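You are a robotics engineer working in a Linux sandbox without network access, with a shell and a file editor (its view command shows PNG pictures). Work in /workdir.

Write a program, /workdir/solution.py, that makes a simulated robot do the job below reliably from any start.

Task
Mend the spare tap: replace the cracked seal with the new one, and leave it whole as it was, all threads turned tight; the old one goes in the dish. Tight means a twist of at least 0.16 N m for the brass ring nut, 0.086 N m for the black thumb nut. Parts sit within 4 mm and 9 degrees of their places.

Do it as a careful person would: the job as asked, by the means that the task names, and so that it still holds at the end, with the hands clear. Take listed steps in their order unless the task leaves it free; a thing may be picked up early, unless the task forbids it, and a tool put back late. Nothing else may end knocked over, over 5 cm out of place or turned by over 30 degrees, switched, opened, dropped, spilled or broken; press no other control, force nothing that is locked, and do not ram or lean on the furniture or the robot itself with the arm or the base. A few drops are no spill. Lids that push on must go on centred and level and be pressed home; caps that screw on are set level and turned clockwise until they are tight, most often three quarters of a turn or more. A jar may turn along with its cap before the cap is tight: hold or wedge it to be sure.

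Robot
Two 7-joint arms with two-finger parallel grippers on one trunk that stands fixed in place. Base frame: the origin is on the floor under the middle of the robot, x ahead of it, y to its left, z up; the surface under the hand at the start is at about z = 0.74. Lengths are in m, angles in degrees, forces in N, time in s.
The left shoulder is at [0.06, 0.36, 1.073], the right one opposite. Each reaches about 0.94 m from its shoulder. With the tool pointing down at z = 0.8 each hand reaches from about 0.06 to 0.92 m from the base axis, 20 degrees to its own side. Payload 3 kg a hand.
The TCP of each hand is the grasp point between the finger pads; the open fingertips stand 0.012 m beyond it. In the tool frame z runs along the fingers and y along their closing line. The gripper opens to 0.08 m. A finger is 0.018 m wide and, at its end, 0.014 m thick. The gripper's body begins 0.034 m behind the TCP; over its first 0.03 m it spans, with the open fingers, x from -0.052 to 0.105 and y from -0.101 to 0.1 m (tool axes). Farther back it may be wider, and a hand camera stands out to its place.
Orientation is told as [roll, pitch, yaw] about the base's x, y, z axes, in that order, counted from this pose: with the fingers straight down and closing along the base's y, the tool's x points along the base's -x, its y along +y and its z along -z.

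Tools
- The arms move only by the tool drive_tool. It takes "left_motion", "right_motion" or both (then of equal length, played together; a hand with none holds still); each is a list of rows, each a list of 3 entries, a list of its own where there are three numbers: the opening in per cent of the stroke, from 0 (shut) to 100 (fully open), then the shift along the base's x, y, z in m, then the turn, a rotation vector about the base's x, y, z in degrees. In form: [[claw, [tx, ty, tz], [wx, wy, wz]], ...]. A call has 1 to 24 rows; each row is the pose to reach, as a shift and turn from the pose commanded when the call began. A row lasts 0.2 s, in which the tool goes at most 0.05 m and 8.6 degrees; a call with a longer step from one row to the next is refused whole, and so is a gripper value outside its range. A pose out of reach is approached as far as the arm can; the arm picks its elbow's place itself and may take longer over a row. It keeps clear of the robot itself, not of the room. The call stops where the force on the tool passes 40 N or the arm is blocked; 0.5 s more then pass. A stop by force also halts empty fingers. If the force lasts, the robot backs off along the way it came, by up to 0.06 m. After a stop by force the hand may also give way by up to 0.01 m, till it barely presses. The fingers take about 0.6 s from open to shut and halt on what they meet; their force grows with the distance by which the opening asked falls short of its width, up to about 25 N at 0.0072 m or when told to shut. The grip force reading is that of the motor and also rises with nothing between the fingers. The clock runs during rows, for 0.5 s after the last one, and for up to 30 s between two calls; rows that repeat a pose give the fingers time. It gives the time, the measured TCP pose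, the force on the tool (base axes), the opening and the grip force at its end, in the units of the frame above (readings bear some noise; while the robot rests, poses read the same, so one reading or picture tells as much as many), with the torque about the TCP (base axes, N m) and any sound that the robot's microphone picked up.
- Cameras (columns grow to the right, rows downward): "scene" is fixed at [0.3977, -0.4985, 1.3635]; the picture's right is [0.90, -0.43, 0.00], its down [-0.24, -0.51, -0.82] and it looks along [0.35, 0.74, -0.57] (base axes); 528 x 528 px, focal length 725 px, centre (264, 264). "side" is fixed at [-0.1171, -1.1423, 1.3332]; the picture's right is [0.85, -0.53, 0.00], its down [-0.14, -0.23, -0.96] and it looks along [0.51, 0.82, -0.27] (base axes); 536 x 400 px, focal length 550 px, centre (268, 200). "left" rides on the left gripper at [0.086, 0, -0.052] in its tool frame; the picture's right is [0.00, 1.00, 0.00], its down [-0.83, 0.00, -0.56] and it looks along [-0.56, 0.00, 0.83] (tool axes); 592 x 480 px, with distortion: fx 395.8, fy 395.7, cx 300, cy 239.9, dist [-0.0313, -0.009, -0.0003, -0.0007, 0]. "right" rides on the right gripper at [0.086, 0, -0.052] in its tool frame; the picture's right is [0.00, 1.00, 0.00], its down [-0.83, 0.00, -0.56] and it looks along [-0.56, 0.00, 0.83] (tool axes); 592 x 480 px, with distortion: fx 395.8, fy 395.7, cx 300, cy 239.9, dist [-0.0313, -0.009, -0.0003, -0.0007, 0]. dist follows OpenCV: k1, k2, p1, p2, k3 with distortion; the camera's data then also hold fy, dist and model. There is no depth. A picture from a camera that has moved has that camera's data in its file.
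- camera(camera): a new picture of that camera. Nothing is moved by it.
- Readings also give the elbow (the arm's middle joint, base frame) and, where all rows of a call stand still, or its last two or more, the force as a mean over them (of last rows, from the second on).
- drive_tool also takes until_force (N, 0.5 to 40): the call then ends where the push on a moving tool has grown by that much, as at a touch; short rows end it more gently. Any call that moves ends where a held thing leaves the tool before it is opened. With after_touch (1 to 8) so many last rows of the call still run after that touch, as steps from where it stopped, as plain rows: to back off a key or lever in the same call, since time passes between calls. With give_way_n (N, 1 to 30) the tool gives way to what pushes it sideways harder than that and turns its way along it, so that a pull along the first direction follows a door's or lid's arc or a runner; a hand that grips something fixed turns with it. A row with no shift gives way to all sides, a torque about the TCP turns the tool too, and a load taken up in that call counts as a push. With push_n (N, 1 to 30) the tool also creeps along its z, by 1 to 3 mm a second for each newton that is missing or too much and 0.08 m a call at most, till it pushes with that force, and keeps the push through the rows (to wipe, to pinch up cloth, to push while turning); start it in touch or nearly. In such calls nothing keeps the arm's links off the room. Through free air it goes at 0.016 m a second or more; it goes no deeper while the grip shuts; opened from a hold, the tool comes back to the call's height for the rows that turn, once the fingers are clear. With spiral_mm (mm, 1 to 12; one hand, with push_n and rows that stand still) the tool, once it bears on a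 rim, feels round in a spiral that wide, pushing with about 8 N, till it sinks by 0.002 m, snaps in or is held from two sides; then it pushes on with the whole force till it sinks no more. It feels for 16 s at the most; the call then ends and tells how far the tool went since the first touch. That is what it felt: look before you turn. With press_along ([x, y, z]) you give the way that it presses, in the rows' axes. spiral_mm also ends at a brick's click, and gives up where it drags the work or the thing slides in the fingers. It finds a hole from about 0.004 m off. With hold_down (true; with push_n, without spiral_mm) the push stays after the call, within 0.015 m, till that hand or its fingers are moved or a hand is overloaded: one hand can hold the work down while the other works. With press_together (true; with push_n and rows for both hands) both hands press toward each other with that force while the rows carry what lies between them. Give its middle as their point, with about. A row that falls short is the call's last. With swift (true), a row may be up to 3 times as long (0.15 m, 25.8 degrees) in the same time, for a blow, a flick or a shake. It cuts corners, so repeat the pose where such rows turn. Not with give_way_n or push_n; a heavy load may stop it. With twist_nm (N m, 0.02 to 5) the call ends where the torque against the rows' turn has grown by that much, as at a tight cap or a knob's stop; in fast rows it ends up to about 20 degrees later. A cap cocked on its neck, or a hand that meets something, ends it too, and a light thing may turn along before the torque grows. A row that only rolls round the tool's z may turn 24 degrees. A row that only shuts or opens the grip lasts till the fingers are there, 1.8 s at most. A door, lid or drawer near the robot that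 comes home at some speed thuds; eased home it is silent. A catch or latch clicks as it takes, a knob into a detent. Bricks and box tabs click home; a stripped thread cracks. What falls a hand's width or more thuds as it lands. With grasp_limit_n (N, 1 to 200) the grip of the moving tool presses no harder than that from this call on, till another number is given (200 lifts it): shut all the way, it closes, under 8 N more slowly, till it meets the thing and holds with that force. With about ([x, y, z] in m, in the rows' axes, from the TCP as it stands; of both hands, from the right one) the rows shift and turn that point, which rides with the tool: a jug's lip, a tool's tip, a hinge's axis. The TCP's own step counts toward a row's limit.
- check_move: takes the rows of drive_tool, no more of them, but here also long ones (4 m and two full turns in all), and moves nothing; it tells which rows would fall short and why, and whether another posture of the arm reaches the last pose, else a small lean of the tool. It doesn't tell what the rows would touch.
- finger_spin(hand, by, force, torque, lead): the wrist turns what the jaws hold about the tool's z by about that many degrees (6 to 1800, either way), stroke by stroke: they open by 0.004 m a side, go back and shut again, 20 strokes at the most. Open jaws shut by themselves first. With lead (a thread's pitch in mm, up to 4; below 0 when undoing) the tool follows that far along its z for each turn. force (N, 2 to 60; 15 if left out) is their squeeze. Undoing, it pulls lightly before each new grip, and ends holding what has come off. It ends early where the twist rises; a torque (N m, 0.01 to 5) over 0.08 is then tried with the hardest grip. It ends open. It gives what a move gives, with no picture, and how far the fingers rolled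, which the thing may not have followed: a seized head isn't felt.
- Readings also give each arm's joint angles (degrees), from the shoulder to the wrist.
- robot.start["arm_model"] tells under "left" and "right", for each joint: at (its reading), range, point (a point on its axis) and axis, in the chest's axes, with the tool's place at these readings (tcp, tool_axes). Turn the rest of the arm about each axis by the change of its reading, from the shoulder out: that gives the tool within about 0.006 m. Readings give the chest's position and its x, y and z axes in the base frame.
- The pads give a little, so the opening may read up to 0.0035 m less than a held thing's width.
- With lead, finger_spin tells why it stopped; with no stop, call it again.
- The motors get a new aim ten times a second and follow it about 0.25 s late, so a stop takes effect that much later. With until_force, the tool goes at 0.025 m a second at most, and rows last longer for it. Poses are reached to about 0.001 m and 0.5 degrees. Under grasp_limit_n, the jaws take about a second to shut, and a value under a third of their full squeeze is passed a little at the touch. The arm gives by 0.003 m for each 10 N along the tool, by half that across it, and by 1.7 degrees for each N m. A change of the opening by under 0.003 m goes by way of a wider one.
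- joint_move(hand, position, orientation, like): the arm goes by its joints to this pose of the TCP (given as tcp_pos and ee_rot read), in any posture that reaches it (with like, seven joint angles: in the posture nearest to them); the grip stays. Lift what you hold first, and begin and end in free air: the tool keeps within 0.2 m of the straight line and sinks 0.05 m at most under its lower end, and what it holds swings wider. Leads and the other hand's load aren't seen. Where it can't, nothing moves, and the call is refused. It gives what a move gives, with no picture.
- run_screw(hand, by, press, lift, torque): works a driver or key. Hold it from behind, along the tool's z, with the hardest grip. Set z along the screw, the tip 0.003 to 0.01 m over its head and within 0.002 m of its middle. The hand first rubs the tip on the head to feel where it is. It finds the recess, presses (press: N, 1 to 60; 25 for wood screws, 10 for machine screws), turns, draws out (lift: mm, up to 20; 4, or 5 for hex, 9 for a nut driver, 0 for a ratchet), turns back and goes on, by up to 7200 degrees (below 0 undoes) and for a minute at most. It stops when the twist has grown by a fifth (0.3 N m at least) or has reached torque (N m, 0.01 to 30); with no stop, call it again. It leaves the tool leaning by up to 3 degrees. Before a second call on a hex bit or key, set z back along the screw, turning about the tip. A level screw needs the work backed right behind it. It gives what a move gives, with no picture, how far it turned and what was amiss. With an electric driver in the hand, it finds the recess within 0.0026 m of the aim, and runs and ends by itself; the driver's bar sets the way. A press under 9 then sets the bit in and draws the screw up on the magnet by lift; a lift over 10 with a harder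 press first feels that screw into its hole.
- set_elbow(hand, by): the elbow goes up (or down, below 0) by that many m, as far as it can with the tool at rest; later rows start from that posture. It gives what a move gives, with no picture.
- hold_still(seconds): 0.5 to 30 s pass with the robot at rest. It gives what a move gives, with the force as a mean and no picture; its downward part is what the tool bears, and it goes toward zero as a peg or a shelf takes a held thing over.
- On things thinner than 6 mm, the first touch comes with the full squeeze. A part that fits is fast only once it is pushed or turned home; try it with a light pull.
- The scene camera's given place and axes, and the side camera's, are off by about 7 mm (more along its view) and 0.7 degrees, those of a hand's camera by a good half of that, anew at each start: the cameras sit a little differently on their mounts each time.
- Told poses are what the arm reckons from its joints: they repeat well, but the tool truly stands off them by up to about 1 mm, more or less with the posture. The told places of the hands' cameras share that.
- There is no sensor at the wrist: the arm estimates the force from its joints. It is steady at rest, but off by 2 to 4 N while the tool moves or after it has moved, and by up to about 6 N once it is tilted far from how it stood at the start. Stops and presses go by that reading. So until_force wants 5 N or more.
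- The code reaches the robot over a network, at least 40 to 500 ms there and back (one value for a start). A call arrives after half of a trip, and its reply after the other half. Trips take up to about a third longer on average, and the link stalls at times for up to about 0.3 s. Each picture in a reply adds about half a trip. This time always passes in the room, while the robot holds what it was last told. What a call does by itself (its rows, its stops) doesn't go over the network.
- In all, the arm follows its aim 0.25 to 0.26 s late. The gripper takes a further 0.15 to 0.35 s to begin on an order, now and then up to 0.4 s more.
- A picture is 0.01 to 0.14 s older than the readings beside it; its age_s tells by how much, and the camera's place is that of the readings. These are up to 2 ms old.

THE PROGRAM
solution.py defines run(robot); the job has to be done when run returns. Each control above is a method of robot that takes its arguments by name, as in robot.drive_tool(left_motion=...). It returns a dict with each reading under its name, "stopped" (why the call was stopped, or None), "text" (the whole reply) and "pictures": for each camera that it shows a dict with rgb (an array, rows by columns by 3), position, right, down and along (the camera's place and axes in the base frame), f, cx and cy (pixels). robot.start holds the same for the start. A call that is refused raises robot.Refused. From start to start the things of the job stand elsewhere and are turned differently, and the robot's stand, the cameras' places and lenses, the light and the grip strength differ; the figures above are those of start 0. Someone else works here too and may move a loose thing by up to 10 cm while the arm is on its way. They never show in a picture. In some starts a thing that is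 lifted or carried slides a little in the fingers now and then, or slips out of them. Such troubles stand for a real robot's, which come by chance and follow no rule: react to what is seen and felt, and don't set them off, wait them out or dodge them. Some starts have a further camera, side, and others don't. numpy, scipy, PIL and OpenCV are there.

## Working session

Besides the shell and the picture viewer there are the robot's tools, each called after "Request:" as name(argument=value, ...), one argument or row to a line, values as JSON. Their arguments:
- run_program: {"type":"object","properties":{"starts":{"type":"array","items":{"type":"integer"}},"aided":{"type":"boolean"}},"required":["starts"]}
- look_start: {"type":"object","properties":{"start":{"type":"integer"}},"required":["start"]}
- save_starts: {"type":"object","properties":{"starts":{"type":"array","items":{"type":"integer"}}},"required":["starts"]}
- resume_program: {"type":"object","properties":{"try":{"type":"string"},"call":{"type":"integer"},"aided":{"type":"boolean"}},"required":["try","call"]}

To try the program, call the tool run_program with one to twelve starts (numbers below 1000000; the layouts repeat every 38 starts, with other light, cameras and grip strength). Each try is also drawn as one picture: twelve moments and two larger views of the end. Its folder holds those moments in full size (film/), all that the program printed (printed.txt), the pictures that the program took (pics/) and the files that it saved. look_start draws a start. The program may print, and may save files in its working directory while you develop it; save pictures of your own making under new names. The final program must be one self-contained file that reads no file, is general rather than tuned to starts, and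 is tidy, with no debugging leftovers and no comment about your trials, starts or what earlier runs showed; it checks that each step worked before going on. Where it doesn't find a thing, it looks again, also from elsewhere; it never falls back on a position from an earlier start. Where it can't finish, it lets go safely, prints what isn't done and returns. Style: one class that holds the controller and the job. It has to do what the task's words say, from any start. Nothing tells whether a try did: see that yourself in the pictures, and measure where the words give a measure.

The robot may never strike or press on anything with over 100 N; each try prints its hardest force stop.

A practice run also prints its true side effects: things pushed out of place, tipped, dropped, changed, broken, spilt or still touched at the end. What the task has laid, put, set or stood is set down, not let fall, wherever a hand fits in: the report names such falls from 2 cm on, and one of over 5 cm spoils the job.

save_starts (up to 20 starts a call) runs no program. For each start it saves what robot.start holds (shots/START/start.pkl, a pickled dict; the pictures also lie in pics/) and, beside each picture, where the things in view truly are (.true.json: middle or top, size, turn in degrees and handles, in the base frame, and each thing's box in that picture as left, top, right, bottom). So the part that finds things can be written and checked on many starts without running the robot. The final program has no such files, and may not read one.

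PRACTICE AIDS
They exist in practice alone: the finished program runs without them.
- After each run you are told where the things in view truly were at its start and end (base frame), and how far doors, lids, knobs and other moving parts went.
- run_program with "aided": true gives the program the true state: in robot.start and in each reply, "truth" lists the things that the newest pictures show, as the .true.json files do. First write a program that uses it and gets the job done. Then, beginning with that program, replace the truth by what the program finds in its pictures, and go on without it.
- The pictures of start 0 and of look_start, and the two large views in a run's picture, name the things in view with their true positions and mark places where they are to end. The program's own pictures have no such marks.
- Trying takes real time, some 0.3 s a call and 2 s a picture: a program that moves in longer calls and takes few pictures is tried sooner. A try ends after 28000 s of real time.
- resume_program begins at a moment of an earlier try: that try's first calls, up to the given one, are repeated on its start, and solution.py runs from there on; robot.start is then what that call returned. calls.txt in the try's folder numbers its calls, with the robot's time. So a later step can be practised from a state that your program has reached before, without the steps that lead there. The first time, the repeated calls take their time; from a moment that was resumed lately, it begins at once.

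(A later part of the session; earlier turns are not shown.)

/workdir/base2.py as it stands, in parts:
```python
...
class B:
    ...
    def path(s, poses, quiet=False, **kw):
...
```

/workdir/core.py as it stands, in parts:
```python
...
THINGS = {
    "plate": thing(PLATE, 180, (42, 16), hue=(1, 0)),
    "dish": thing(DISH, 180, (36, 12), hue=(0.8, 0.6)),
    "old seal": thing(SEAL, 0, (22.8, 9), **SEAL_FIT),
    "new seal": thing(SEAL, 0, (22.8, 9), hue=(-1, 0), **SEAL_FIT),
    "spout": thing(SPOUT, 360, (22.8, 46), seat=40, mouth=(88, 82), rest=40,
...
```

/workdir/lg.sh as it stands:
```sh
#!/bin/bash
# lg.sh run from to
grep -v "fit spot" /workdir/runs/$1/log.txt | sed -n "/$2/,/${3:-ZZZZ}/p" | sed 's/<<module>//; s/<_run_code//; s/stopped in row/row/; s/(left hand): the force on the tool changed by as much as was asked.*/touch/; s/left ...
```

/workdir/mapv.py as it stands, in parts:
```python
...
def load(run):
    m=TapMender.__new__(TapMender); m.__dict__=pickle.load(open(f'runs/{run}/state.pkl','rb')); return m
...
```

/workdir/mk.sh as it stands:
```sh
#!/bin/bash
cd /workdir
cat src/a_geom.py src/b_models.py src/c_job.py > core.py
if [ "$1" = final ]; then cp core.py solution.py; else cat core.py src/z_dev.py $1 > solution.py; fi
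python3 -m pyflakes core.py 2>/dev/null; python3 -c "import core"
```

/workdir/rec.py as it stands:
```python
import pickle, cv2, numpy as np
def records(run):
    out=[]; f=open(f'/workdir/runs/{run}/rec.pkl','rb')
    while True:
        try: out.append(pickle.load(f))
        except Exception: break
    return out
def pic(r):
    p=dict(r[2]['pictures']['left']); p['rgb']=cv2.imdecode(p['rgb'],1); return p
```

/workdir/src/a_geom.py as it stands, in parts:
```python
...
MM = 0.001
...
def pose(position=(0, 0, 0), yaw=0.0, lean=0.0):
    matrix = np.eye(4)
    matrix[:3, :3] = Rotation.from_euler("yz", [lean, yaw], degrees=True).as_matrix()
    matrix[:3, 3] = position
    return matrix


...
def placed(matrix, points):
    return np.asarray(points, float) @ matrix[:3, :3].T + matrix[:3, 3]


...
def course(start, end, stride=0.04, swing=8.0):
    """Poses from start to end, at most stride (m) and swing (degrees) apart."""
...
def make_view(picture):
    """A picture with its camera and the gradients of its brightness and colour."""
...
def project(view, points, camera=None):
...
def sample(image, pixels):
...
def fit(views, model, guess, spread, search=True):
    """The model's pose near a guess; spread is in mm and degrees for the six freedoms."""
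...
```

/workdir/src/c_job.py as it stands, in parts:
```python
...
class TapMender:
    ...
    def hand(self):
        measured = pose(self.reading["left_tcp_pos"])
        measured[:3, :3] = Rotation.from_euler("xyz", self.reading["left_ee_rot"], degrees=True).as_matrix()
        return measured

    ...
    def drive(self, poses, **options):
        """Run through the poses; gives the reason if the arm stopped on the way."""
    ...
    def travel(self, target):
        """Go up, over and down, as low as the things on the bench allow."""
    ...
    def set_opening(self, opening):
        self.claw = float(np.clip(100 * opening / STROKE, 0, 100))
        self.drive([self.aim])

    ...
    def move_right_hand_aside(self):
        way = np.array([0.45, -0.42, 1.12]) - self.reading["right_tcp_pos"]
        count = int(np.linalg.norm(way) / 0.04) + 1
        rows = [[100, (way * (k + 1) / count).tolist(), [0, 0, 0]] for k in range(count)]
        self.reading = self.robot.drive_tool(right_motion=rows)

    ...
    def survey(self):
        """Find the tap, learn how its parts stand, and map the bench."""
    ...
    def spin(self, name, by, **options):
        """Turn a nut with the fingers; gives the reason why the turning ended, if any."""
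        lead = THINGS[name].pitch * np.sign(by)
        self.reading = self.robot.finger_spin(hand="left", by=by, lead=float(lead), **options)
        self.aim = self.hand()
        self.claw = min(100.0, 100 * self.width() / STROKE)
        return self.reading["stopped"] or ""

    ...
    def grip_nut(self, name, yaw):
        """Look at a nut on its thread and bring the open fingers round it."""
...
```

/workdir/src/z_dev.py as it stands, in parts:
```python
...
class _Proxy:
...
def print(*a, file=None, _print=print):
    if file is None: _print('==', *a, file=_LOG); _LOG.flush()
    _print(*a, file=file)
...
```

```bash
cd /workdir && cat > t6.py <<'E'
from rec import *; from kin import *; import sys
np.set_printoptions(precision=3,suppress=True,linewidth=170)
for run,ks in (('026_start36',[6,8,10,12,53,83,95,102,103,109,110,112,118]),('026_start1',[8,10,12,104,107,111,114,143,150,151,154,169,172])):
    R=records(run); print(run)
    for k in ks:
        r=R[k][2]
        if 'left_elbow' not in r: continue
        _,_,J=fk(r['left_joint angles'])
        print(k,np.array(r['left_tcp_pos']),np.round(r['left_ee_rot']),'elbow',np.array(r['left_elbow']),'wrist',J[5][0],J[6][0],np.round(r['left_joint angles']))
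    print('max elbow y',max(r[2]['left_elbow'][1] for r in R if 'left_elbow' in r[2]))
print(R[3][2].keys())
E
python3 t6.py; python3 - <<'E'
import json,glob,numpy as np
for s in range(38):
    T={}
    for f in glob.glob(f'/workdir/shots/{s}/pics/*.true.json'):
        d=json.load(open(f)); d=d['things'] if isinstance(d,dict) else d
        for t in d: T[t['name']]=t
    tap=np.array(T['black thumb nut']['centre'][:2]); g=lambda n:(np.round((np.array(T[n]['centre'][:2])-tap)*1e3).astype(int).tolist() if n in T else None)
    print(s,tap,'seal',g('new seal'),'dish',g('dish'),T['dish'].get('yaw'),'lever',g('door lever'),'leaf',g('tap leaflet'))
E
```

```text
026_start36
6 [0.655 0.312 1.03 ] [-0.  0.  0.] elbow [0.199 0.354 1.368] wrist [0.568 0.321 1.237] [0.655 0.312 1.13 ] [ -1.  11.   6. 111.  -1.  58.   5.]
8 [0.675 0.501 1.   ] [-0.  0.  0.] elbow [0.233 0.398 1.347] wrist [0.59  0.481 1.207] [0.676 0.501 1.1  ] [-12.  18.  -1. 105.   0.  57. -13.]
10 [0.796 0.481 0.99 ] [ 0.  0. -0.] elbow [0.326 0.403 1.258] wrist [0.709 0.467 1.196] [0.796 0.481 1.089] [ -9.  41.  -0.  70.   0.  69. -10.]
12 [0.756 0.441 0.991] [ -0.  -0. -90.] elbow [0.29  0.415 1.299] wrist [0.668 0.438 1.197] [0.756 0.44  1.09 ] [-18.  32.  15.  86.  -9.  63. -92.]
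53 [0.826 0.532 0.829] [ 0. -0. 30.] elbow [0.373 0.421 1.145] wrist [0.739 0.509 1.035] [0.825 0.532 0.928] [-10.  63.  -5.  56.   5.  61.  16.]
95 [0.65  0.441 0.847] [   0.    0. -120.] elbow [0.267 0.436 1.314] wrist [0.562 0.445 1.054] [0.65  0.441 0.947] [ -28.   28.   20.  117.  -16.   37. -118.]
102 [0.726 0.265 0.941] [-0.  0. 40.] elbow [0.285 0.336 1.308] wrist [0.64  0.28  1.147] [0.727 0.265 1.04 ] [ 5. 29.  4. 97. -2. 54. 50.]
103 [0.844 0.22  0.911] [  0.  50. 120.] elbow [0.348 0.37  1.228] wrist [0.695 0.305 1.057] [0.806 0.287 0.976] [-7. 48. 17. 82. 56. 35. 79.]
109 [0.844 0.219 0.912] [ -0.  50. 120.] elbow [0.347 0.37  1.228] wrist [0.695 0.304 1.057] [0.805 0.285 0.975] [-7. 48. 17. 82. 56. 35. 79.]
110 [0.669 0.589 0.905] [ -2.  50. 118.] elbow [0.257 0.501 1.292] wrist [0.545 0.661 1.078] [0.631 0.655 0.969] [-38.  33.   7. 102.  55.  62.  52.]
112 [0.664 0.599 0.9  ] [ -0.  50. 120.] elbow [0.258 0.505 1.288] wrist [0.542 0.671 1.073] [0.627 0.665 0.964] [-38.  34.   7. 101.  54.  62.  52.]
118 [0.667 0.597 0.897] [ -1.  50. 118.] elbow [0.261 0.504 1.287] wrist [0.543 0.67  1.071] [0.628 0.664 0.961] [-38.  34.   6. 101.  55.  62.  51.]
max elbow y 0.505
026_start1
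8 [0.632 0.398 0.999] [ 0. -0.  0.] elbow [0.189 0.368 1.373] wrist [0.544 0.392 1.206] [0.632 0.398 1.099] [ -3.   9.  -0. 118.   0.  53.  -4.]
10 [0.752 0.377 0.99 ] [0. 0. 0.] elbow [0.287 0.366 1.307] wrist [0.664 0.375 1.197] [0.752 0.376 1.09 ] [-2. 30.  0. 89. -0. 62. -1.]
12 [0.712 0.337 0.99 ] [  0.   0. -90.] elbow [0.257 0.377 1.333] wrist [0.624 0.346 1.197] [0.712 0.337 1.09 ] [-11.  23.  15. 100.  -7.  58. -84.]
104 [0.794 0.12  0.912] [  0.  50. 120.] elbow [0.329 0.327 1.255] wrist [0.648 0.204 1.061] [0.756 0.187 0.976] [ 2. 42. 17. 91. 66. 27. 76.]
107 [0.793 0.12  0.788] [ -0.  50. 120.] elbow [0.367 0.329 1.179] wrist [0.659 0.196 0.952] [0.755 0.187 0.852] [ 0. 57. 20. 84. 72. 22. 63.]
111 [0.773 0.39  0.832] [ -0.  50. 120.] elbow [0.332 0.436 1.237] wrist [0.645 0.463 1.002] [0.735 0.455 0.896] [-19.  45.  11.  94.  65.  44.  57.]
114 [0.774 0.39  0.757] [ -0.  50. 120.] elbow [0.354 0.444 1.187] wrist [0.652 0.463 0.932] [0.736 0.457 0.821] [-19.  55.  12.  89.  67.  42.  52.]
143 [0.816 0.506 0.831] [-0.  0.  0.] elbow [0.365 0.425 1.169] wrist [0.729 0.491 1.038] [0.816 0.506 0.931] [-13.  58.   3.  64.  -3.  58. -10.]
150 [0.802 0.482 0.942] [  0.  46. 113.] elbow [0.325 0.452 1.24 ] wrist [0.677 0.567 1.108] [0.774 0.548 1.011] [-20.  45.   2.  77.  51.  65.  69.]
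151 [0.814 0.511 0.831] [  0.  50. 120.] elbow [0.349 0.475 1.173] wrist [0.68  0.588 0.994] [0.776 0.577 0.895] [-23.  58.   4.  72.  58.  58.  64.]
154 [0.812 0.51  0.758] [  0.  50. 120.] elbow [0.36  0.479 1.124] wrist [0.681 0.584 0.925] [0.774 0.576 0.822] [-23.  66.   5.  67.  59.  56.  60.]
169 [0.609 0.472 0.847] [   0.   -0. -120.] elbow [0.248 0.419 1.333] wrist [0.522 0.461 1.055] [0.609 0.472 0.948] [ -21.   23.    9.  125.   -6.   33. -127.]
172 [0.61  0.471 0.774] [  -0.    0. -120.] elbow [0.289 0.429 1.295] wrist [0.523 0.463 0.981] [0.61  0.471 0.873] [ -19.   33.    7.  123.  -10.   25. -124.]
max elbow y 0.4791
dict_keys(['stopped', 'text', 'taken', 'truth', 'pictures'])
0 [0.795 0.115] seal [-14, -135] dish [-19, 141] -88.0 lever None leaf None
1 [0.795 0.115] seal [-110, -76] dish [-90, 146] -68.0 lever None leaf None
2 [0.795 0.115] seal [-102, -91] dish [-90, 107] -119.0 lever [-306, 657] leaf None
3 [0.795 0.115] seal [-79, -152] dish [-54, 160] -109.0 lever None leaf None
4 [0.795 0.165] seal [-118, 160] dish [1, 143] -88.0 lever [-306, 657] leaf NoneTraceback (most recent call last):
  File "<stdin>", line 8, in <module>
KeyError: 'dish'
```

```bash
cd /workdir && cat > t7.py <<'E'
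from rec import *; from core import *; import sys
np.set_printoptions(precision=2,suppress=True,linewidth=170)
R=records('026_start1'); mount=pose((-.0002,-.0016,-.0048))
v0=make_view(pic(R[3])); grey=np.median(v0.colour[100:240,150:450,1:],(0,1)); print(grey)
ims=[]
for k,n,p in [(188,'ring nut',(595.6,265,741.6)),(192,'ring nut',(595.6,265,741.6)),(200,'ring nut',(595.6,265,741.6)),(238,'dome',(626.5,-44.6,741)),(272,'thumb nut',(625.9,115.7,741.5)),(121,'old seal',(777.8,385.1,740.5)),(138,'new seal',(687.3,39.3,740.3)),(255,'handle',(644.5,182.3,741))]:
    P=pic(R[k]); v=make_view(P); v.camera=v.told@mount
    W,q=fit([v],THINGS[n].model,pose(np.array(p)*MM,-150*(n=='handle')),(4,4,2,0,0,2))
    print(k,n,round(q,2),np.median(sample(v.colour,project(v,placed(W,THINGS[n].face))),0)-np.r_[0,grey])
    ims.append(cv2.resize(cv2.rotate(P['rgb'][...,::-1],cv2.ROTATE_180),None,fx=.7,fy=.7,interpolation=cv2.INTER_AREA))
cv2.imwrite('m.png',np.vstack([np.hstack(ims[:4]),np.hstack(ims[4:])]))
E
python3 t7.py
```

```text
[0.04 0.  ]
188 ring nut 0.63 [ 5.56 -0.04 -0.01]
192 ring nut 0.69 [ 3.95  0.64 -0.16]
200 ring nut 0.73 [ 3.92  0.65 -0.16]
238 dome 0.55 [ 4.56  0.1  -0.  ]
272 thumb nut 0.73 [4.45 0.01 0.01]
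121 old seal 0.57 [ 4.02  0.24 -0.  ]
138 new seal 0.71 [ 4.79 -0.44  0.01]
255 handle 0.52 [ 5.58 -0.04 -0.01]
```

View /workdir/m.png

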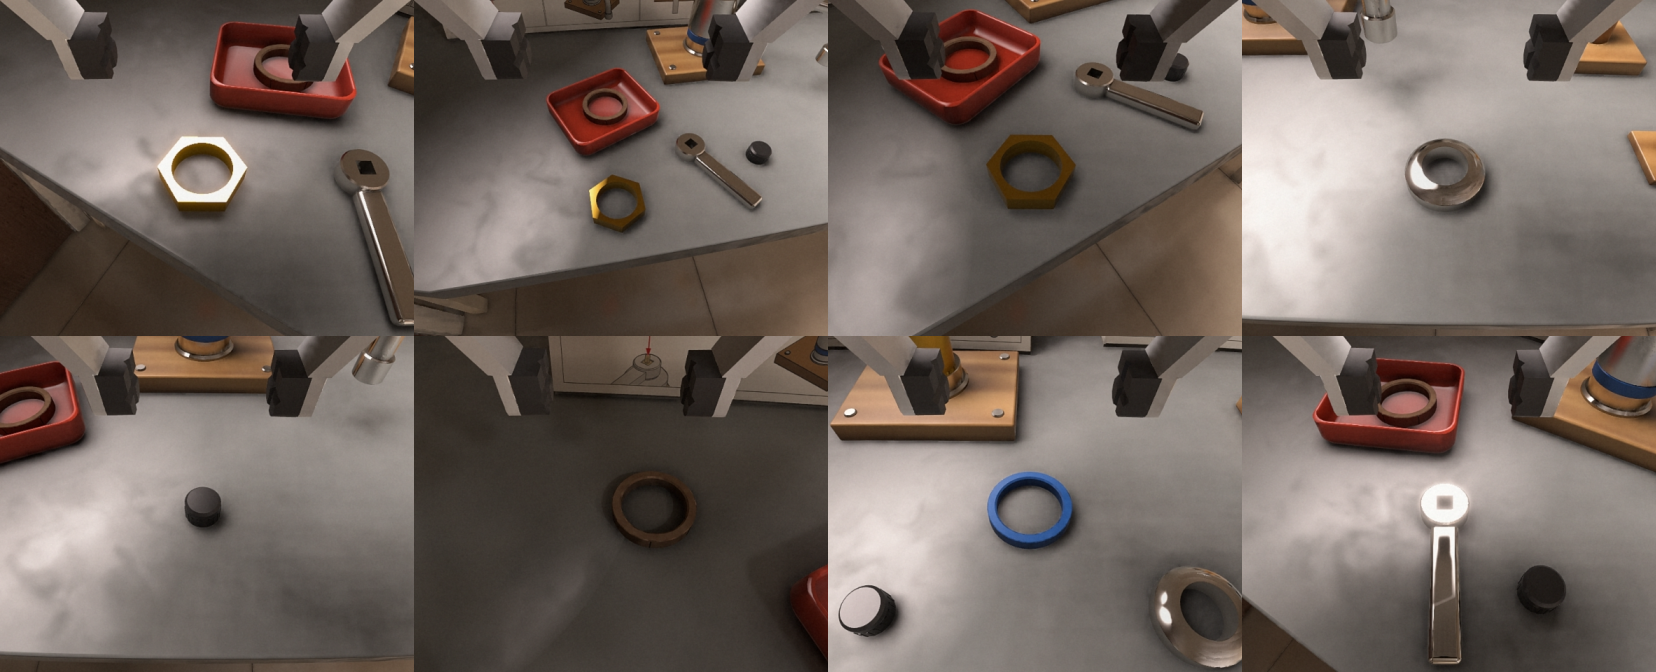

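```bash
cd /workdir && cat > src/y_exp.py <<'E'
def run(robot):
    m = TapMender(_Proxy(robot)); name = 'thumb nut'
    m.move_right_hand_aside(); m.survey()
    def steps(n, d, g):
        m.claw = 0.0; m.drive([m.aim], grasp_limit_n=g); out = []
        for k in range(n):
            m.drive([m.aim @ pose(yaw=-d)]); out.append(f"{m.reading['left_ee_rot'][2]:.1f}:{m.reading['left_wrist_torque'][2]:.2f}")
        print('steps', d, g, *out); m.set_opening(0.036)
    def trial(tw, g, sw=1.0):
        m.claw = 0.0; m.drive([m.aim], grasp_limit_n=g); a = m.reading['left_ee_rot'][2]; t0 = m.reading['left_wrist_torque'][2]
        s = m.drive(course(m.aim, m.aim @ pose(yaw=-23.5 * sw), swing=sw), twist_nm=tw)
        print('trial', tw, g, sw, f"turned {a - m.reading['left_ee_rot'][2]:.1f} Tz {t0:.2f} {m.reading['left_wrist_torque'][2]:.2f}", s and s[:60]); m.set_opening(0.036)
    m.claw = 50; m.travel(pose(m.tap[:3, 3] + [0, 0, 0.175]))
    m.grip_nut(name, 0); print('--- undo in steps'); steps(8, -0.5, 200)
    m.spin(name, -240)
    m.mounted[name] = m.hand() @ np.linalg.inv(THINGS[name].grips[0].hand); m.set_opening(0.036)
    m.grip_nut(name, 60); print('--- loose')
    for tw in (0.05, 0.09, 0.16, 0.16): trial(tw, 20)
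    steps(6, 0.5, 20)
    m.grip_nut(name, 30); print(m.spin(name, 720, torque=0.16, force=15)); m.set_opening(0.036)
    m.grip_nut(name, 60); print('--- tight')
    steps(8, 0.5, 8); steps(8, 0.5, 14)
    for tw in (0.09, 0.16, 0.25): trial(tw, 14)
    steps(8, 0.5, 20)
    print('--- undo'); steps(10, -0.5, 200)
E
./mk.sh src/y_exp.py
```

```text
(no output)
```

Request:
run_program(
  starts=[1,7],
  aided=true,
)

```text
start 1: the program ran to its end; ended at 244 s after 136 calls; force stops 0; side effects: none; picture: runs/027_start1/film.png
truly, at the start (base frame, m): new seal middle [0.685, 0.039, 0.744], turned -109.0 degrees; swivel spout middle [0.759, 0.063, 0.814], turned -125.0 degrees; chrome handle middle [0.761, 0.115, 0.858], turned -90.0 degrees; brass ring nut middle [0.795, 0.115, 0.832], turned -90.0 degrees; chrome dome middle [0.795, 0.115, 0.845], turned -90.0 degrees; black thumb nut middle [0.795, 0.115, 0.871], turned -90.0 degrees; cracked seal middle [0.795, 0.115, 0.775], turned -90.0 degrees; dish inside top [0.705, 0.261, 0.744], turned -68.0 degrees; short siphon middle [0.76, -0.17, 0.827], turned -90.0 degrees; air valve middle [0.64, -0.19, 0.756], turned -90.0 degrees; wooden valve holder middle [0.64, -0.19, 0.748], turned -90.0 degrees; pump chamber middle [0.725, -0.27, 0.764], turned -90.0 degrees; neck gasket middle [0.635, -0.285, 0.747], turned -90.0 degrees; wooden siphon holder middle [0.76, -0.17, 0.77], turned -90.0 degrees; dish middle [0.705, 0.261, 0.751], turned -68.0 degrees; small pump flask middle [0.76, -0.423, 0.817], turned -90.0 degrees
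truly, at the end (base frame, m): new seal middle [0.685, 0.039, 0.744], turned -109.0 degrees; swivel spout middle [0.759, 0.063, 0.814], turned -125.0 degrees; chrome handle middle [0.761, 0.115, 0.858], turned -90.0 degrees; brass ring nut middle [0.795, 0.115, 0.832], turned -90.0 degrees; chrome dome middle [0.795, 0.115, 0.845], turned -90.0 degrees; black thumb nut middle [0.795, 0.115, 0.871], turned -112.0 degrees; cracked seal middle [0.795, 0.115, 0.775], turned -90.0 degrees; dish inside top [0.705, 0.261, 0.744], turned -68.0 degrees; tap leaflet middle [0.95, 0.245, 0.883], turned -93.0 degrees; dish middle [0.705, 0.261, 0.751], turned -68.0 degrees; short siphon middle [0.76, -0.17, 0.827], turned -90.0 degrees; wooden siphon holder middle [0.76, -0.17, 0.77], turned -90.0 degrees; air valve middle [0.64, -0.19, 0.756], turned -90.0 degrees; wooden valve holder middle [0.64, -0.19, 0.748], turned -90.0 degrees; flask leaflet middle [0.957, -0.245, 0.883], turned -90.0 degrees; flask spout middle [0.616, -0.405, 0.751], turned -170.0 degrees
truly, parts that move: door lever turns from 0 (shut) to 40 (open) degrees: -0 at the start, -0 to -0 on the way, -0 at the end
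--- undo in steps
steps -0.5 200 0.1:0.30 0.6:0.26 1.4:0.45 1.9:0.40 2.3:0.37 2.8:0.33 3.3:0.29 3.8:0.16
--- loose
trial 0.05 20 1.0 turned 0.0 Tz 0.17 0.18 stopped in row 2 (left hand): the torque grew by the amount 
trial 0.09 20 1.0 turned 3.2 Tz 0.10 0.15 stopped in row 4 (left hand): the torque grew by the amount 
trial 0.16 20 1.0 turned 8.5 Tz 0.02 0.22 stopped in row 10 (left hand): the torque grew by the amount
trial 0.16 20 1.0 turned 14.1 Tz 0.16 0.26 stopped in row 16 (left hand): the torque grew by the amount
steps 0.5 20 34.0:0.12 33.5:0.18 32.7:0.15 32.1:0.08 31.6:0.09 31.1:0.12
the twist at the wrist rose to the torque asked for
--- tight
steps 0.5 8 59.7:0.12 59.3:0.19 58.9:0.16 58.4:0.19 57.8:0.18 57.3:0.17 56.9:0.21 56.4:0.12
steps 0.5 14 56.0:0.12 55.5:0.17 54.8:0.25 54.4:0.25 53.9:0.21 53.5:0.25 52.9:0.20 52.3:0.14
trial 0.09 14 1.0 turned 0.3 Tz 0.04 -0.12 stopped in row 2 (left hand): the torque grew by the amount 
trial 0.16 14 1.0 turned 4.2 Tz -0.01 -0.07 stopped in row 6 (left hand): the torque grew by the amount 
trial 0.25 14 1.0 turned 22.9 Tz 0.12 0.21 None
steps 0.5 20 24.5:0.19 24.1:0.30 23.6:0.22 22.7:0.24 22.4:0.18 22.0:0.16 21.6:0.16 20.7:0.19
--- undo
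steps -0.5 200 21.0:0.01 21.5:0.03 21.9:-0.05 22.3:0.00 22.9:0.02 23.4:0.07 23.8:0.05 24.4:-0.07 24.9:0.04 25.3:0.02

start 7: the program ran to its end; ended at 254 s after 136 calls; force stops 0; side effects: none; picture: runs/027_start7/film.png
truly, at the start (base frame, m): new seal middle [0.75, -0.009, 0.744], turned 17.0 degrees; swivel spout middle [0.759, 0.063, 0.814], turned -125.0 degrees; chrome handle middle [0.761, 0.115, 0.858], turned -90.0 degrees; brass ring nut middle [0.795, 0.115, 0.832], turned -90.0 degrees; chrome dome middle [0.795, 0.115, 0.845], turned -90.0 degrees; black thumb nut middle [0.795, 0.115, 0.871], turned -90.0 degrees; cracked seal middle [0.795, 0.115, 0.775], turned -90.0 degrees; dish inside top [0.748, 0.287, 0.744], turned -91.0 degrees; short siphon middle [0.76, -0.17, 0.827], turned -90.0 degrees; air valve middle [0.64, -0.19, 0.756], turned -90.0 degrees; wooden valve holder middle [0.64, -0.19, 0.748], turned -90.0 degrees; neck gasket middle [0.635, -0.285, 0.747], turned -90.0 degrees; pump chamber middle [0.725, -0.27, 0.764], turned -90.0 degrees; wooden siphon holder middle [0.76, -0.17, 0.77], turned -90.0 degrees; small pump flask middle [0.76, -0.423, 0.817], turned -90.0 degrees; flask spout middle [0.616, -0.405, 0.751], turned -170.0 degrees
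truly, at the end (base frame, m): new seal middle [0.75, -0.009, 0.744], turned 17.0 degrees; swivel spout middle [0.759, 0.063, 0.814], turned -125.0 degrees; chrome handle middle [0.761, 0.115, 0.858], turned -90.0 degrees; brass ring nut middle [0.795, 0.115, 0.832], turned -90.0 degrees; chrome dome middle [0.795, 0.115, 0.845], turned -90.0 degrees; black thumb nut middle [0.795, 0.115, 0.871], turned -108.0 degrees; cracked seal middle [0.795, 0.115, 0.775], turned -90.0 degrees; dish inside top [0.748, 0.287, 0.744], turned -91.0 degrees; tap leaflet middle [0.94, 0.277, 0.883], turned -90.0 degrees; dish middle [0.748, 0.287, 0.751], turned -91.0 degrees; short siphon middle [0.76, -0.17, 0.827], turned -90.0 degrees; wooden siphon holder middle [0.76, -0.17, 0.77], turned -90.0 degrees; air valve middle [0.64, -0.19, 0.756], turned -90.0 degrees; wooden valve holder middle [0.64, -0.19, 0.748], turned -90.0 degrees; flask leaflet middle [0.957, -0.245, 0.883], turned -90.0 degrees; flask spout middle [0.616, -0.405, 0.751], turned -170.0 degrees
truly, parts that move: door lever turns from 0 (shut) to 40 (open) degrees: -0 at the start, -0 to -0 on the way, -0 at the end
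--- undo in steps
steps -0.5 200 0.4:-0.22 0.9:-0.13 1.4:-0.15 2.0:-0.10 2.5:-0.08 3.0:-0.21 3.6:-0.21 4.1:-0.16
--- loose
trial 0.05 20 1.0 turned 23.2 Tz -0.21 -0.27 None
trial 0.09 20 1.0 turned 23.9 Tz -0.29 -0.20 None
trial 0.16 20 1.0 turned 23.3 Tz -0.22 -0.15 None
trial 0.16 20 1.0 turned 23.2 Tz -0.17 -0.12 None
steps 0.5 20 -34.1:-0.22 -34.8:-0.18 -35.2:-0.17 -35.6:-0.18 -36.1:-0.18 -36.7:-0.25
the twist at the wrist rose to the torque asked for
--- tight
steps 0.5 8 59.6:-0.03 59.1:-0.04 58.7:-0.04 58.3:-0.10 57.8:-0.08 57.1:-0.20 56.6:-0.18 56.1:-0.20
steps 0.5 14 55.9:-0.19 55.5:-0.23 54.9:-0.19 54.4:-0.16 54.0:-0.14 53.3:-0.17 52.8:-0.22 52.4:-0.24
trial 0.09 14 1.0 turned 23.5 Tz -0.25 -0.25 None
trial 0.16 14 1.0 turned 23.5 Tz -0.39 -0.26 None
trial 0.25 14 1.0 turned 23.6 Tz -0.20 -0.06 None
steps 0.5 20 -18.7:-0.05 -19.0:-0.06 -19.5:-0.02 -19.9:-0.04 -20.4:-0.03 -20.9:-0.09 -21.5:-0.12 -22.3:-0.13
--- undo
steps -0.5 200 -22.0:-0.38 -21.5:-0.41 -21.2:-0.36 -20.8:-0.35 -20.3:-0.37 -19.9:-0.29 -19.3:-0.47 -19.0:-0.33 -18.0:-0.42 -17.6:-0.53
```

```bash
cd /workdir; for s in 1 7; do echo START $s; ./lg.sh 027_start$s "undo in steps" | grep -E "^ T|^==|spin|grasp=|trial" | cut -c1-130 | grep -v "== steps"; done; python3 - <<'E'
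import sys; sys.path.insert(0,'/workdir')
from rec import *
R=records('027_start7')
for r in R:
    if r[0]=='finger_spin': print(r[1], r[2]['text'][:900]); print()
print([ (r[1].get('grasp_limit_n'), r[2]['left_gripper_force'], r[2]['left_grip_width']) for r in R if r[1].get('grasp_limit_n')])
R=records('027_start1')
print([ (r[1].get('grasp_limit_n'), r[2]['left_gripper_force'], r[2]['left_grip_width']) for r in R if r[1].get('grasp_limit_n')])
E
```

```text
START 1
== --- undo in steps
#37 68s steps n1 grasp=200 p[796.1 115.3 879.8] r[-0.1 0.2 0.1] F[2 -2 2] Tz0.23 w20.4 
 T thumb nut [795 115 871] y-89 t0 f0.864
 T thumb nut [795 115 871] y-88 t0 f0.864
 T thumb nut [795 115 871] y-87 t0 f0.864
#47 98s spin by=-240 lead=-1 p[796 115.8 880.4] r[-0.1 0.1 63.9] F[1 1 1] Tz-0.12 w32.6 ['fingers rolled: -240'] 
 T thumb nut [795 115 872] y153 t0 f0.865
== --- loose
#54 106s trial n1 grasp=20 p[796.1 115.7 880.6] r[-0.1 0.1 59.7] F[2 -0 2] Tz0.17 w20.4 
#55 108s trial n24 twist=0.05 p[796.1 115.7 880.6] r[-0.1 0 59.7] F[0 -1 2] Tz0.18 w20.4 STOP row 2 (left hand): the torque grew b
== trial 0.05 20 1 turned 0 Tz 0.17 0.18 row 2 (left hand): the torque grew by the amount 
#56 109s set_opening<trial n1 p[796.1 115.7 880.6] r[-0.1 0.1 59.7] F[0 -0 1] Tz0.12 w36.4 
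#57 110s trial n1 grasp=20 p[796.1 115.7 880.6] r[-0.1 0 59.7] F[1 -0 2] Tz0.10 w20.4 
#58 112s trial n24 twist=0.09 p[796.1 115.6 880.6] r[0 0 56.5] F[-0 0 4] Tz0.15 w20.4 STOP row 4 (left hand): the torque grew by t
 T thumb nut [795 115 871] y150 t0 f0.864
== trial 0.09 20 1 turned 3.2 Tz 0.10 0.15 row 4 (left hand): the torque grew by the amount 
#59 113s set_opening<trial n1 p[796.1 115.7 880.6] r[-0.1 0 56.5] F[1 -0 2] Tz0.07 w36.4 
#60 114s trial n1 grasp=20 p[796.1 115.7 880.7] r[0 0 56.5] F[1 -0 3] Tz0.02 w20.4 
#61 118s trial n24 twist=0.16 p[796.2 115.6 880.6] r[0 0 48] F[1 0 2] Tz0.22 w20.4 STOP row 10 (left hand): the torque grew by the
 T thumb nut [795 115 871] y142 t0 f0.864
== trial 0.16 20 1 turned 8.5 Tz 0.02 0.22 row 10 (left hand): the torque grew by the amount
#62 119s set_opening<trial n1 p[796.2 115.6 880.6] r[0 0 48] F[1 1 2] Tz0.23 w36.4 
#63 120s trial n1 grasp=20 p[796.2 115.6 880.5] r[0 0 48.1] F[4 0 2] Tz0.16 w20.4 
#64 125s trial n24 twist=0.16 p[796.3 115.4 880.5] r[0 -0.1 34] F[-0 0 1] Tz0.26 w20.4 STOP row 16 (left hand): the torque grew by
 T thumb nut [795 115 871] y128 t0 f0.864
== trial 0.16 20 1 turned 14.1 Tz 0.16 0.26 row 16 (left hand): the torque grew by the amount
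#65 126s set_opening<trial n1 p[796.3 115.5 880.4] r[0 -0.1 34] F[0 0 1] Tz0.16 w36.4 
#66 128s steps n1 grasp=20 p[796.4 115.5 880.4] r[0 -0.1 34] F[-1 1 3] Tz0.16 w20.4 
 T thumb nut [795 115 871] y127 t0 f0.864
 T thumb nut [795 115 871] y126 t0 f0.864
 T thumb nut [795 115 871] y125 t0 f0.864
#79 176s spin by=720 lead=1 torqu=0.16 force=15 p[795.8 115.2 879.3] r[0.1 0.1 -44.8] F[2 -1 0] Tz0.02 w33.2 ['fingers rolled: 254
 T thumb nut [795 115 871] y-110 t0 f0.864
== the twist at the wrist rose to the torque asked for
== --- tight
#86 187s steps n1 grasp=8 p[796.1 115.8 879.9] r[0 0 60.1] F[1 2 3] Tz0.09 w20.6 
#96 197s steps n1 grasp=14 p[796.3 116 880.8] r[0 0 56.4] F[2 1 4] Tz0.07 w20.4 
#106 207s trial n1 grasp=14 p[796.4 116.1 880.2] r[0 0 52.3] F[2 2 2] Tz0.04 w20.6 
#107 208s trial n24 twist=0.09 p[796.4 116.1 880.2] r[0 0 52] F[2 1 2] Tz-0.12 w20.6 STOP row 2 (left hand): the torque grew by th
== trial 0.09 14 1 turned 0.3 Tz 0.04 -0.12 row 2 (left hand): the torque grew by the amount 
#108 209s set_opening<trial n1 p[796.4 116.1 880.2] r[0 0 52] F[1 1 2] Tz0.01 w35.5 
#109 211s trial n1 grasp=14 p[796.4 116.1 880.2] r[0.1 0 52] F[-0 1 4] Tz-0.01 w20.6 
#110 212s trial n24 twist=0.16 p[796.3 115.8 880.2] r[0 0 47.8] F[0 0 3] Tz-0.07 w20.6 STOP row 6 (left hand): the torque grew by 
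== trial 0.16 14 1 turned 4.2 Tz -0.01 -0.07 row 6 (left hand): the torque grew by the amount 
#111 214s set_opening<trial n1 p[796.3 115.8 880.2] r[0 0 47.8] F[1 -0 3] Tz0.05 w35.5 
#112 215s trial n1 grasp=14 p[796.3 115.8 880.1] r[0 0 47.8] F[1 -1 3] Tz0.12 w20.6 
#113 223s trial n24 twist=0.25 p[796.9 115.6 879.9] r[0 0.1 24.9] F[2 0 2] Tz0.21 w20.4 
 T thumb nut [795 115 871] y-111 t0 f0.864
== trial 0.25 14 1 turned 22.9 Tz 0.12 0.21 None
#114 224s set_opening<trial n1 p[796.8 115.6 879.9] r[0 0.1 24.8] F[1 -0 2] Tz0.09 w36.4 
#115 225s steps n1 grasp=20 p[796.8 115.6 879.8] r[0 0.1 24.8] F[0 -0 2] Tz0.12 w20.1 
 T thumb nut [795 115 871] y-112 t0 f0.864
 T thumb nut [795 115 871] y-113 t0 f0.864
== --- undo
#125 234s steps n1 grasp=200 p[796.8 115.5 879.8] r[0.1 0 20.7] F[1 1 3] Tz0.08 w20.2 
 T thumb nut [795 115 871] y-112 t0 f0.864
START 7
== --- undo in steps
#37 66s steps n1 grasp=200 p[795.1 114.7 879.5] r[-0.3 -0.1 -0.1] F[0 3 -2] Tz-0.20 w20.1 
 T thumb nut [795 115 871] y-89 t0 f0.864
 T thumb nut [795 115 871] y-88 t0 f0.864
 T thumb nut [795 115 871] y-87 t0 f0.864
 T thumb nut [795 115 871] y-86 t0 f0.864
#47 95s spin by=-240 lead=-1 p[794.9 114.8 879.4] r[0.2 0 64] F[2 -1 -2] Tz-0.12 w32.4 ['fingers rolled: -240'] 
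 T thumb nut [795 115 872] y154 t0 f0.865
== --- loose
#54 104s trial n1 grasp=20 p[794.4 113.8 879.1] r[-0.1 0.3 60.1] F[-4 1 1] Tz-0.21 w20.4 
#55 109s trial n24 twist=0.05 p[794.2 114 878.7] r[0.1 0.1 36.9] F[-6 4 0] Tz-0.27 w20.4 
 T thumb nut [795 115 871] y131 t0 f0.864
== trial 0.05 20 1 turned 23.2 Tz -0.21 -0.27 None
#56 111s set_opening<trial n1 p[794.2 113.9 878.8] r[0 0.1 36.9] F[1 1 0] Tz-0.28 w36.3 
#57 113s trial n1 grasp=20 p[794.1 114 878.7] r[0 0.1 36.9] F[2 1 -0] Tz-0.29 w20.4 
#58 118s trial n24 twist=0.09 p[794.1 114.4 878.5] r[0.1 0.2 13] F[-0 1 -1] Tz-0.20 w20.4 
 T thumb nut [795 115 871] y108 t0 f0.864
== trial 0.09 20 1 turned 23.9 Tz -0.29 -0.20 None
#59 120s set_opening<trial n1 p[794.1 114.4 878.6] r[0 0.2 13] F[1 0 -2] Tz-0.23 w36.3 
#60 122s trial n1 grasp=20 p[794.1 114.4 878.5] r[0 0.2 13] F[0 -0 -1] Tz-0.22 w20.4 
#61 127s trial n24 twist=0.16 p[794.3 114.8 878.4] r[-0.1 0.1 -10.3] F[-4 4 -2] Tz-0.15 w20.4 
 T thumb nut [795 115 871] y86 t0 f0.864
== trial 0.16 20 1 turned 23.3 Tz -0.22 -0.15 None
#62 129s set_opening<trial n1 p[794.3 114.8 878.5] r[-0.2 0.1 -10.4] F[0 -0 -2] Tz-0.19 w36.3 
#63 131s trial n1 grasp=20 p[794.3 114.9 878.5] r[-0.1 0.1 -10.4] F[0 -1 -2] Tz-0.17 w20.4 
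#64 136s trial n24 twist=0.16 p[794.7 115 878.4] r[-0.2 0.2 -33.6] F[-3 5 -2] Tz-0.12 w20.4 
 T thumb nut [795 115 871] y63 t0 f0.864
== trial 0.16 20 1 turned 23.2 Tz -0.17 -0.12 None
#65 138s set_opening<trial n1 p[794.6 115 878.3] r[-0.2 0.2 -33.7] F[0 -1 -1] Tz-0.21 w36.3 
#66 140s steps n1 grasp=20 p[794.6 115 878.3] r[-0.2 0.2 -33.7] F[2 -0 0] Tz-0.25 w20.4 
 T thumb nut [795 115 871] y62 t0 f0.864
 T thumb nut [795 115 871] y61 t0 f0.864
#79 177s spin by=720 lead=1 torqu=0.16 force=15 p[794.8 114.1 878.7] r[0 -0.1 -84.1] F[1 -2 -2] Tz-0.28 w32.1 ['fingers rolled: 15
 T thumb nut [795 115 871] y-108 t0 f0.864
== the twist at the wrist rose to the torque asked for
== --- tight
#86 189s steps n1 grasp=8 p[794.3 113.7 878.4] r[0.1 0 60] F[-2 1 -0] Tz-0.07 w20.7 
#96 199s steps n1 grasp=14 p[794.4 113.9 878.5] r[0.2 -0.1 56.2] F[1 1 0] Tz-0.26 w20.7 
 T thumb nut [795 115 871] y-109 t0 f0.864
#106 209s trial n1 grasp=14 p[794.3 113.9 878.3] r[0.2 0 52.3] F[0 -1 -0] Tz-0.25 w20.7 
#107 215s trial n24 twist=0.09 p[794.1 114.2 878.4] r[0.2 0.3 28.8] F[-6 2 1] Tz-0.25 w20.4 
== trial 0.09 14 1 turned 23.5 Tz -0.25 -0.25 None
#108 216s set_opening<trial n1 p[794.1 114.2 878.5] r[0.3 0.3 28.8] F[-1 0 -2] Tz-0.43 w36.3 
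#109 218s trial n1 grasp=14 p[794 114.2 878.3] r[0.3 0.3 28.7] F[0 -0 -2] Tz-0.39 w20.4 
#110 224s trial n24 twist=0.16 p[794.6 114.7 878.5] r[0.1 0 5.2] F[-4 3 -1] Tz-0.26 w20.4 
 T thumb nut [795 115 871] y-110 t0 f0.864
== trial 0.16 14 1 turned 23.5 Tz -0.39 -0.26 None
#111 225s set_opening<trial n1 p[794.6 114.6 878.6] r[0.1 0 5.2] F[1 -1 -0] Tz-0.20 w36.3 
#112 227s trial n1 grasp=14 p[794.6 114.7 878.5] r[0.2 0 5.2] F[2 -0 1] Tz-0.20 w20.4 
#113 232s trial n24 twist=0.25 p[795.3 114.7 878.5] r[0.1 0.3 -18.4] F[0 2 -1] Tz-0.06 w20.4 
 T thumb nut [795 115 871] y-111 t0 f0.864
== trial 0.25 14 1 turned 23.6 Tz -0.20 -0.06 None
#114 234s set_opening<trial n1 p[795 113.9 879] r[0.1 0.3 -18.4] F[0 -1 -1] Tz-0.09 w35.4 
#115 235s steps n1 grasp=20 p[795 114.6 878.9] r[0.1 0.4 -18.4] F[-2 2 -0] Tz-0.08 w20.4 
== --- undo
#125 244s steps n1 grasp=200 p[795.7 114.2 878.9] r[0.4 0.1 -22.3] F[4 2 -1] Tz-0.22 w20.1 
 T thumb nut [795 115 871] y-110 t0 f0.864
 T thumb nut [795 115 871] y-109 t0 f0.864
 T thumb nut [795 115 871] y-108 t0 f0.864
{'hand': 'left', 'by': -240, 'lead': -1.0} time: 95.3
left_tcp_pos: [0.7949, 0.1148, 0.8794]
left_ee_rot: [0.2, 0.0, 64.0]
left_contact_force: [2.4, -0.7, -2.2]
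left_mean force: [2.35, -0.95, -1.28]
left_wrist_torque: [0.1, 0.33, -0.12]
left_grip_width: 0.0324
left_gripper_force: 0.0
left_joint angles: [24.5, 55.9, -10.2, 61.0, 9.3, 64.0, 78.7]
left_elbow: [0.3449, 0.246, 1.183]
right_tcp_pos: [0.4498, -0.4198, 1.12]
right_ee_rot: [0.0, 0.0, 0.0]
right_contact_force: [-1.1, 0.0, -0.7]
right_mean force: [-0.99, 0.64, -0.56]
right_wrist_torque: [-0.05, -0.07, 0.11]
right_grip_width: 0.0801
right_gripper_force: 0.1
right_joint angles: [3.5, -29.6, -10.7, 140.3, -5.6, 69.0, -3.7]
right_elbow: [-0.0251, -0.3802, 1.388]
chest position: [0.0002, 0.0, 1.0731]
chest axes: [[1.0, 0.0, 0.0], [0.0, 1.0, 0.0], [0.0, 0.0, 1.0]]
fingers rolled: -240.0
strokes: 3

{'hand': 'left', 'by': 720, 'lead': 1.0, 'torque': 0.16, 'force': 15} time: 177.0
left_tcp_pos: [0.7948, 0.1141, 0.8787]
left_ee_rot: [0.0, -0.1, -84.1]
left_contact_force: [0.8, -1.8, -1.6]
left_mean force: [0.89, -1.47, -0.98]
left_wrist_torque: [0.13, 0.21, -0.28]
left_grip_width: 0.0321
left_gripper_force: 0.1
left_joint angles: [10.1, 56.2, 14.0, 61.3, -12.8, 63.8, -60.3]
left_elbow: [0.3588, 0.286, 1.182]
right_tcp_pos: [0.4498, -0.4198, 1.12]
right_ee_rot: [0.0, 0.0, 0.0]
right_contact_force: [-0.9, 0.5, 0.8]
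right_mean force: [-0.81, 0.15, 0.78]
right_wrist_torque: [-0.14, -0.02, 0.14]
right_grip_width: 0.0801
right_gripper_force: 0.1
right_joint angles: [3.5, -29.6, -10.6, 140.3, -5.6, 69.0, -3.8]
right_elbow: [-0.0251, -0.3802, 1.388]
chest position: [0.0002, 0.0, 1.0731]
chest axes: [[1.0, 0.0, 0.0], [0.0, 1.0, 0.0], [0.0, 0.0, 1.0]]
fingers rolled: 158.0
strokes: 4
stopped: the twist at the wrist rose to the torque asked for

[(200, 31.1, 0.0201), (20, 17.9, 0.0204), (20, 18.1, 0.0204), (20, 17.4, 0.0204), (20, 18.1, 0.0204), (20, 17.4, 0.0204), (8, 4.5, 0.0207), (14, 12.2, 0.0207), (14, 12.0, 0.0207), (14, 12.6, 0.0204), (14, 12.2, 0.0204), (20, 18.2, 0.0204), (200, 31.3, 0.0201)]
[(200, 22.0, 0.0204), (20, 21.5, 0.0204), (20, 21.6, 0.0204), (20, 22.0, 0.0204), (20, 22.1, 0.0204), (20, 22.1, 0.0204), (8, 6.7, 0.0206), (14, 12.7, 0.0204), (14, 12.5, 0.0206), (14, 13.2, 0.0206), (14, 13.2, 0.0206), (20, 22.0, 0.0201), (200, 21.6, 0.0202)]
```

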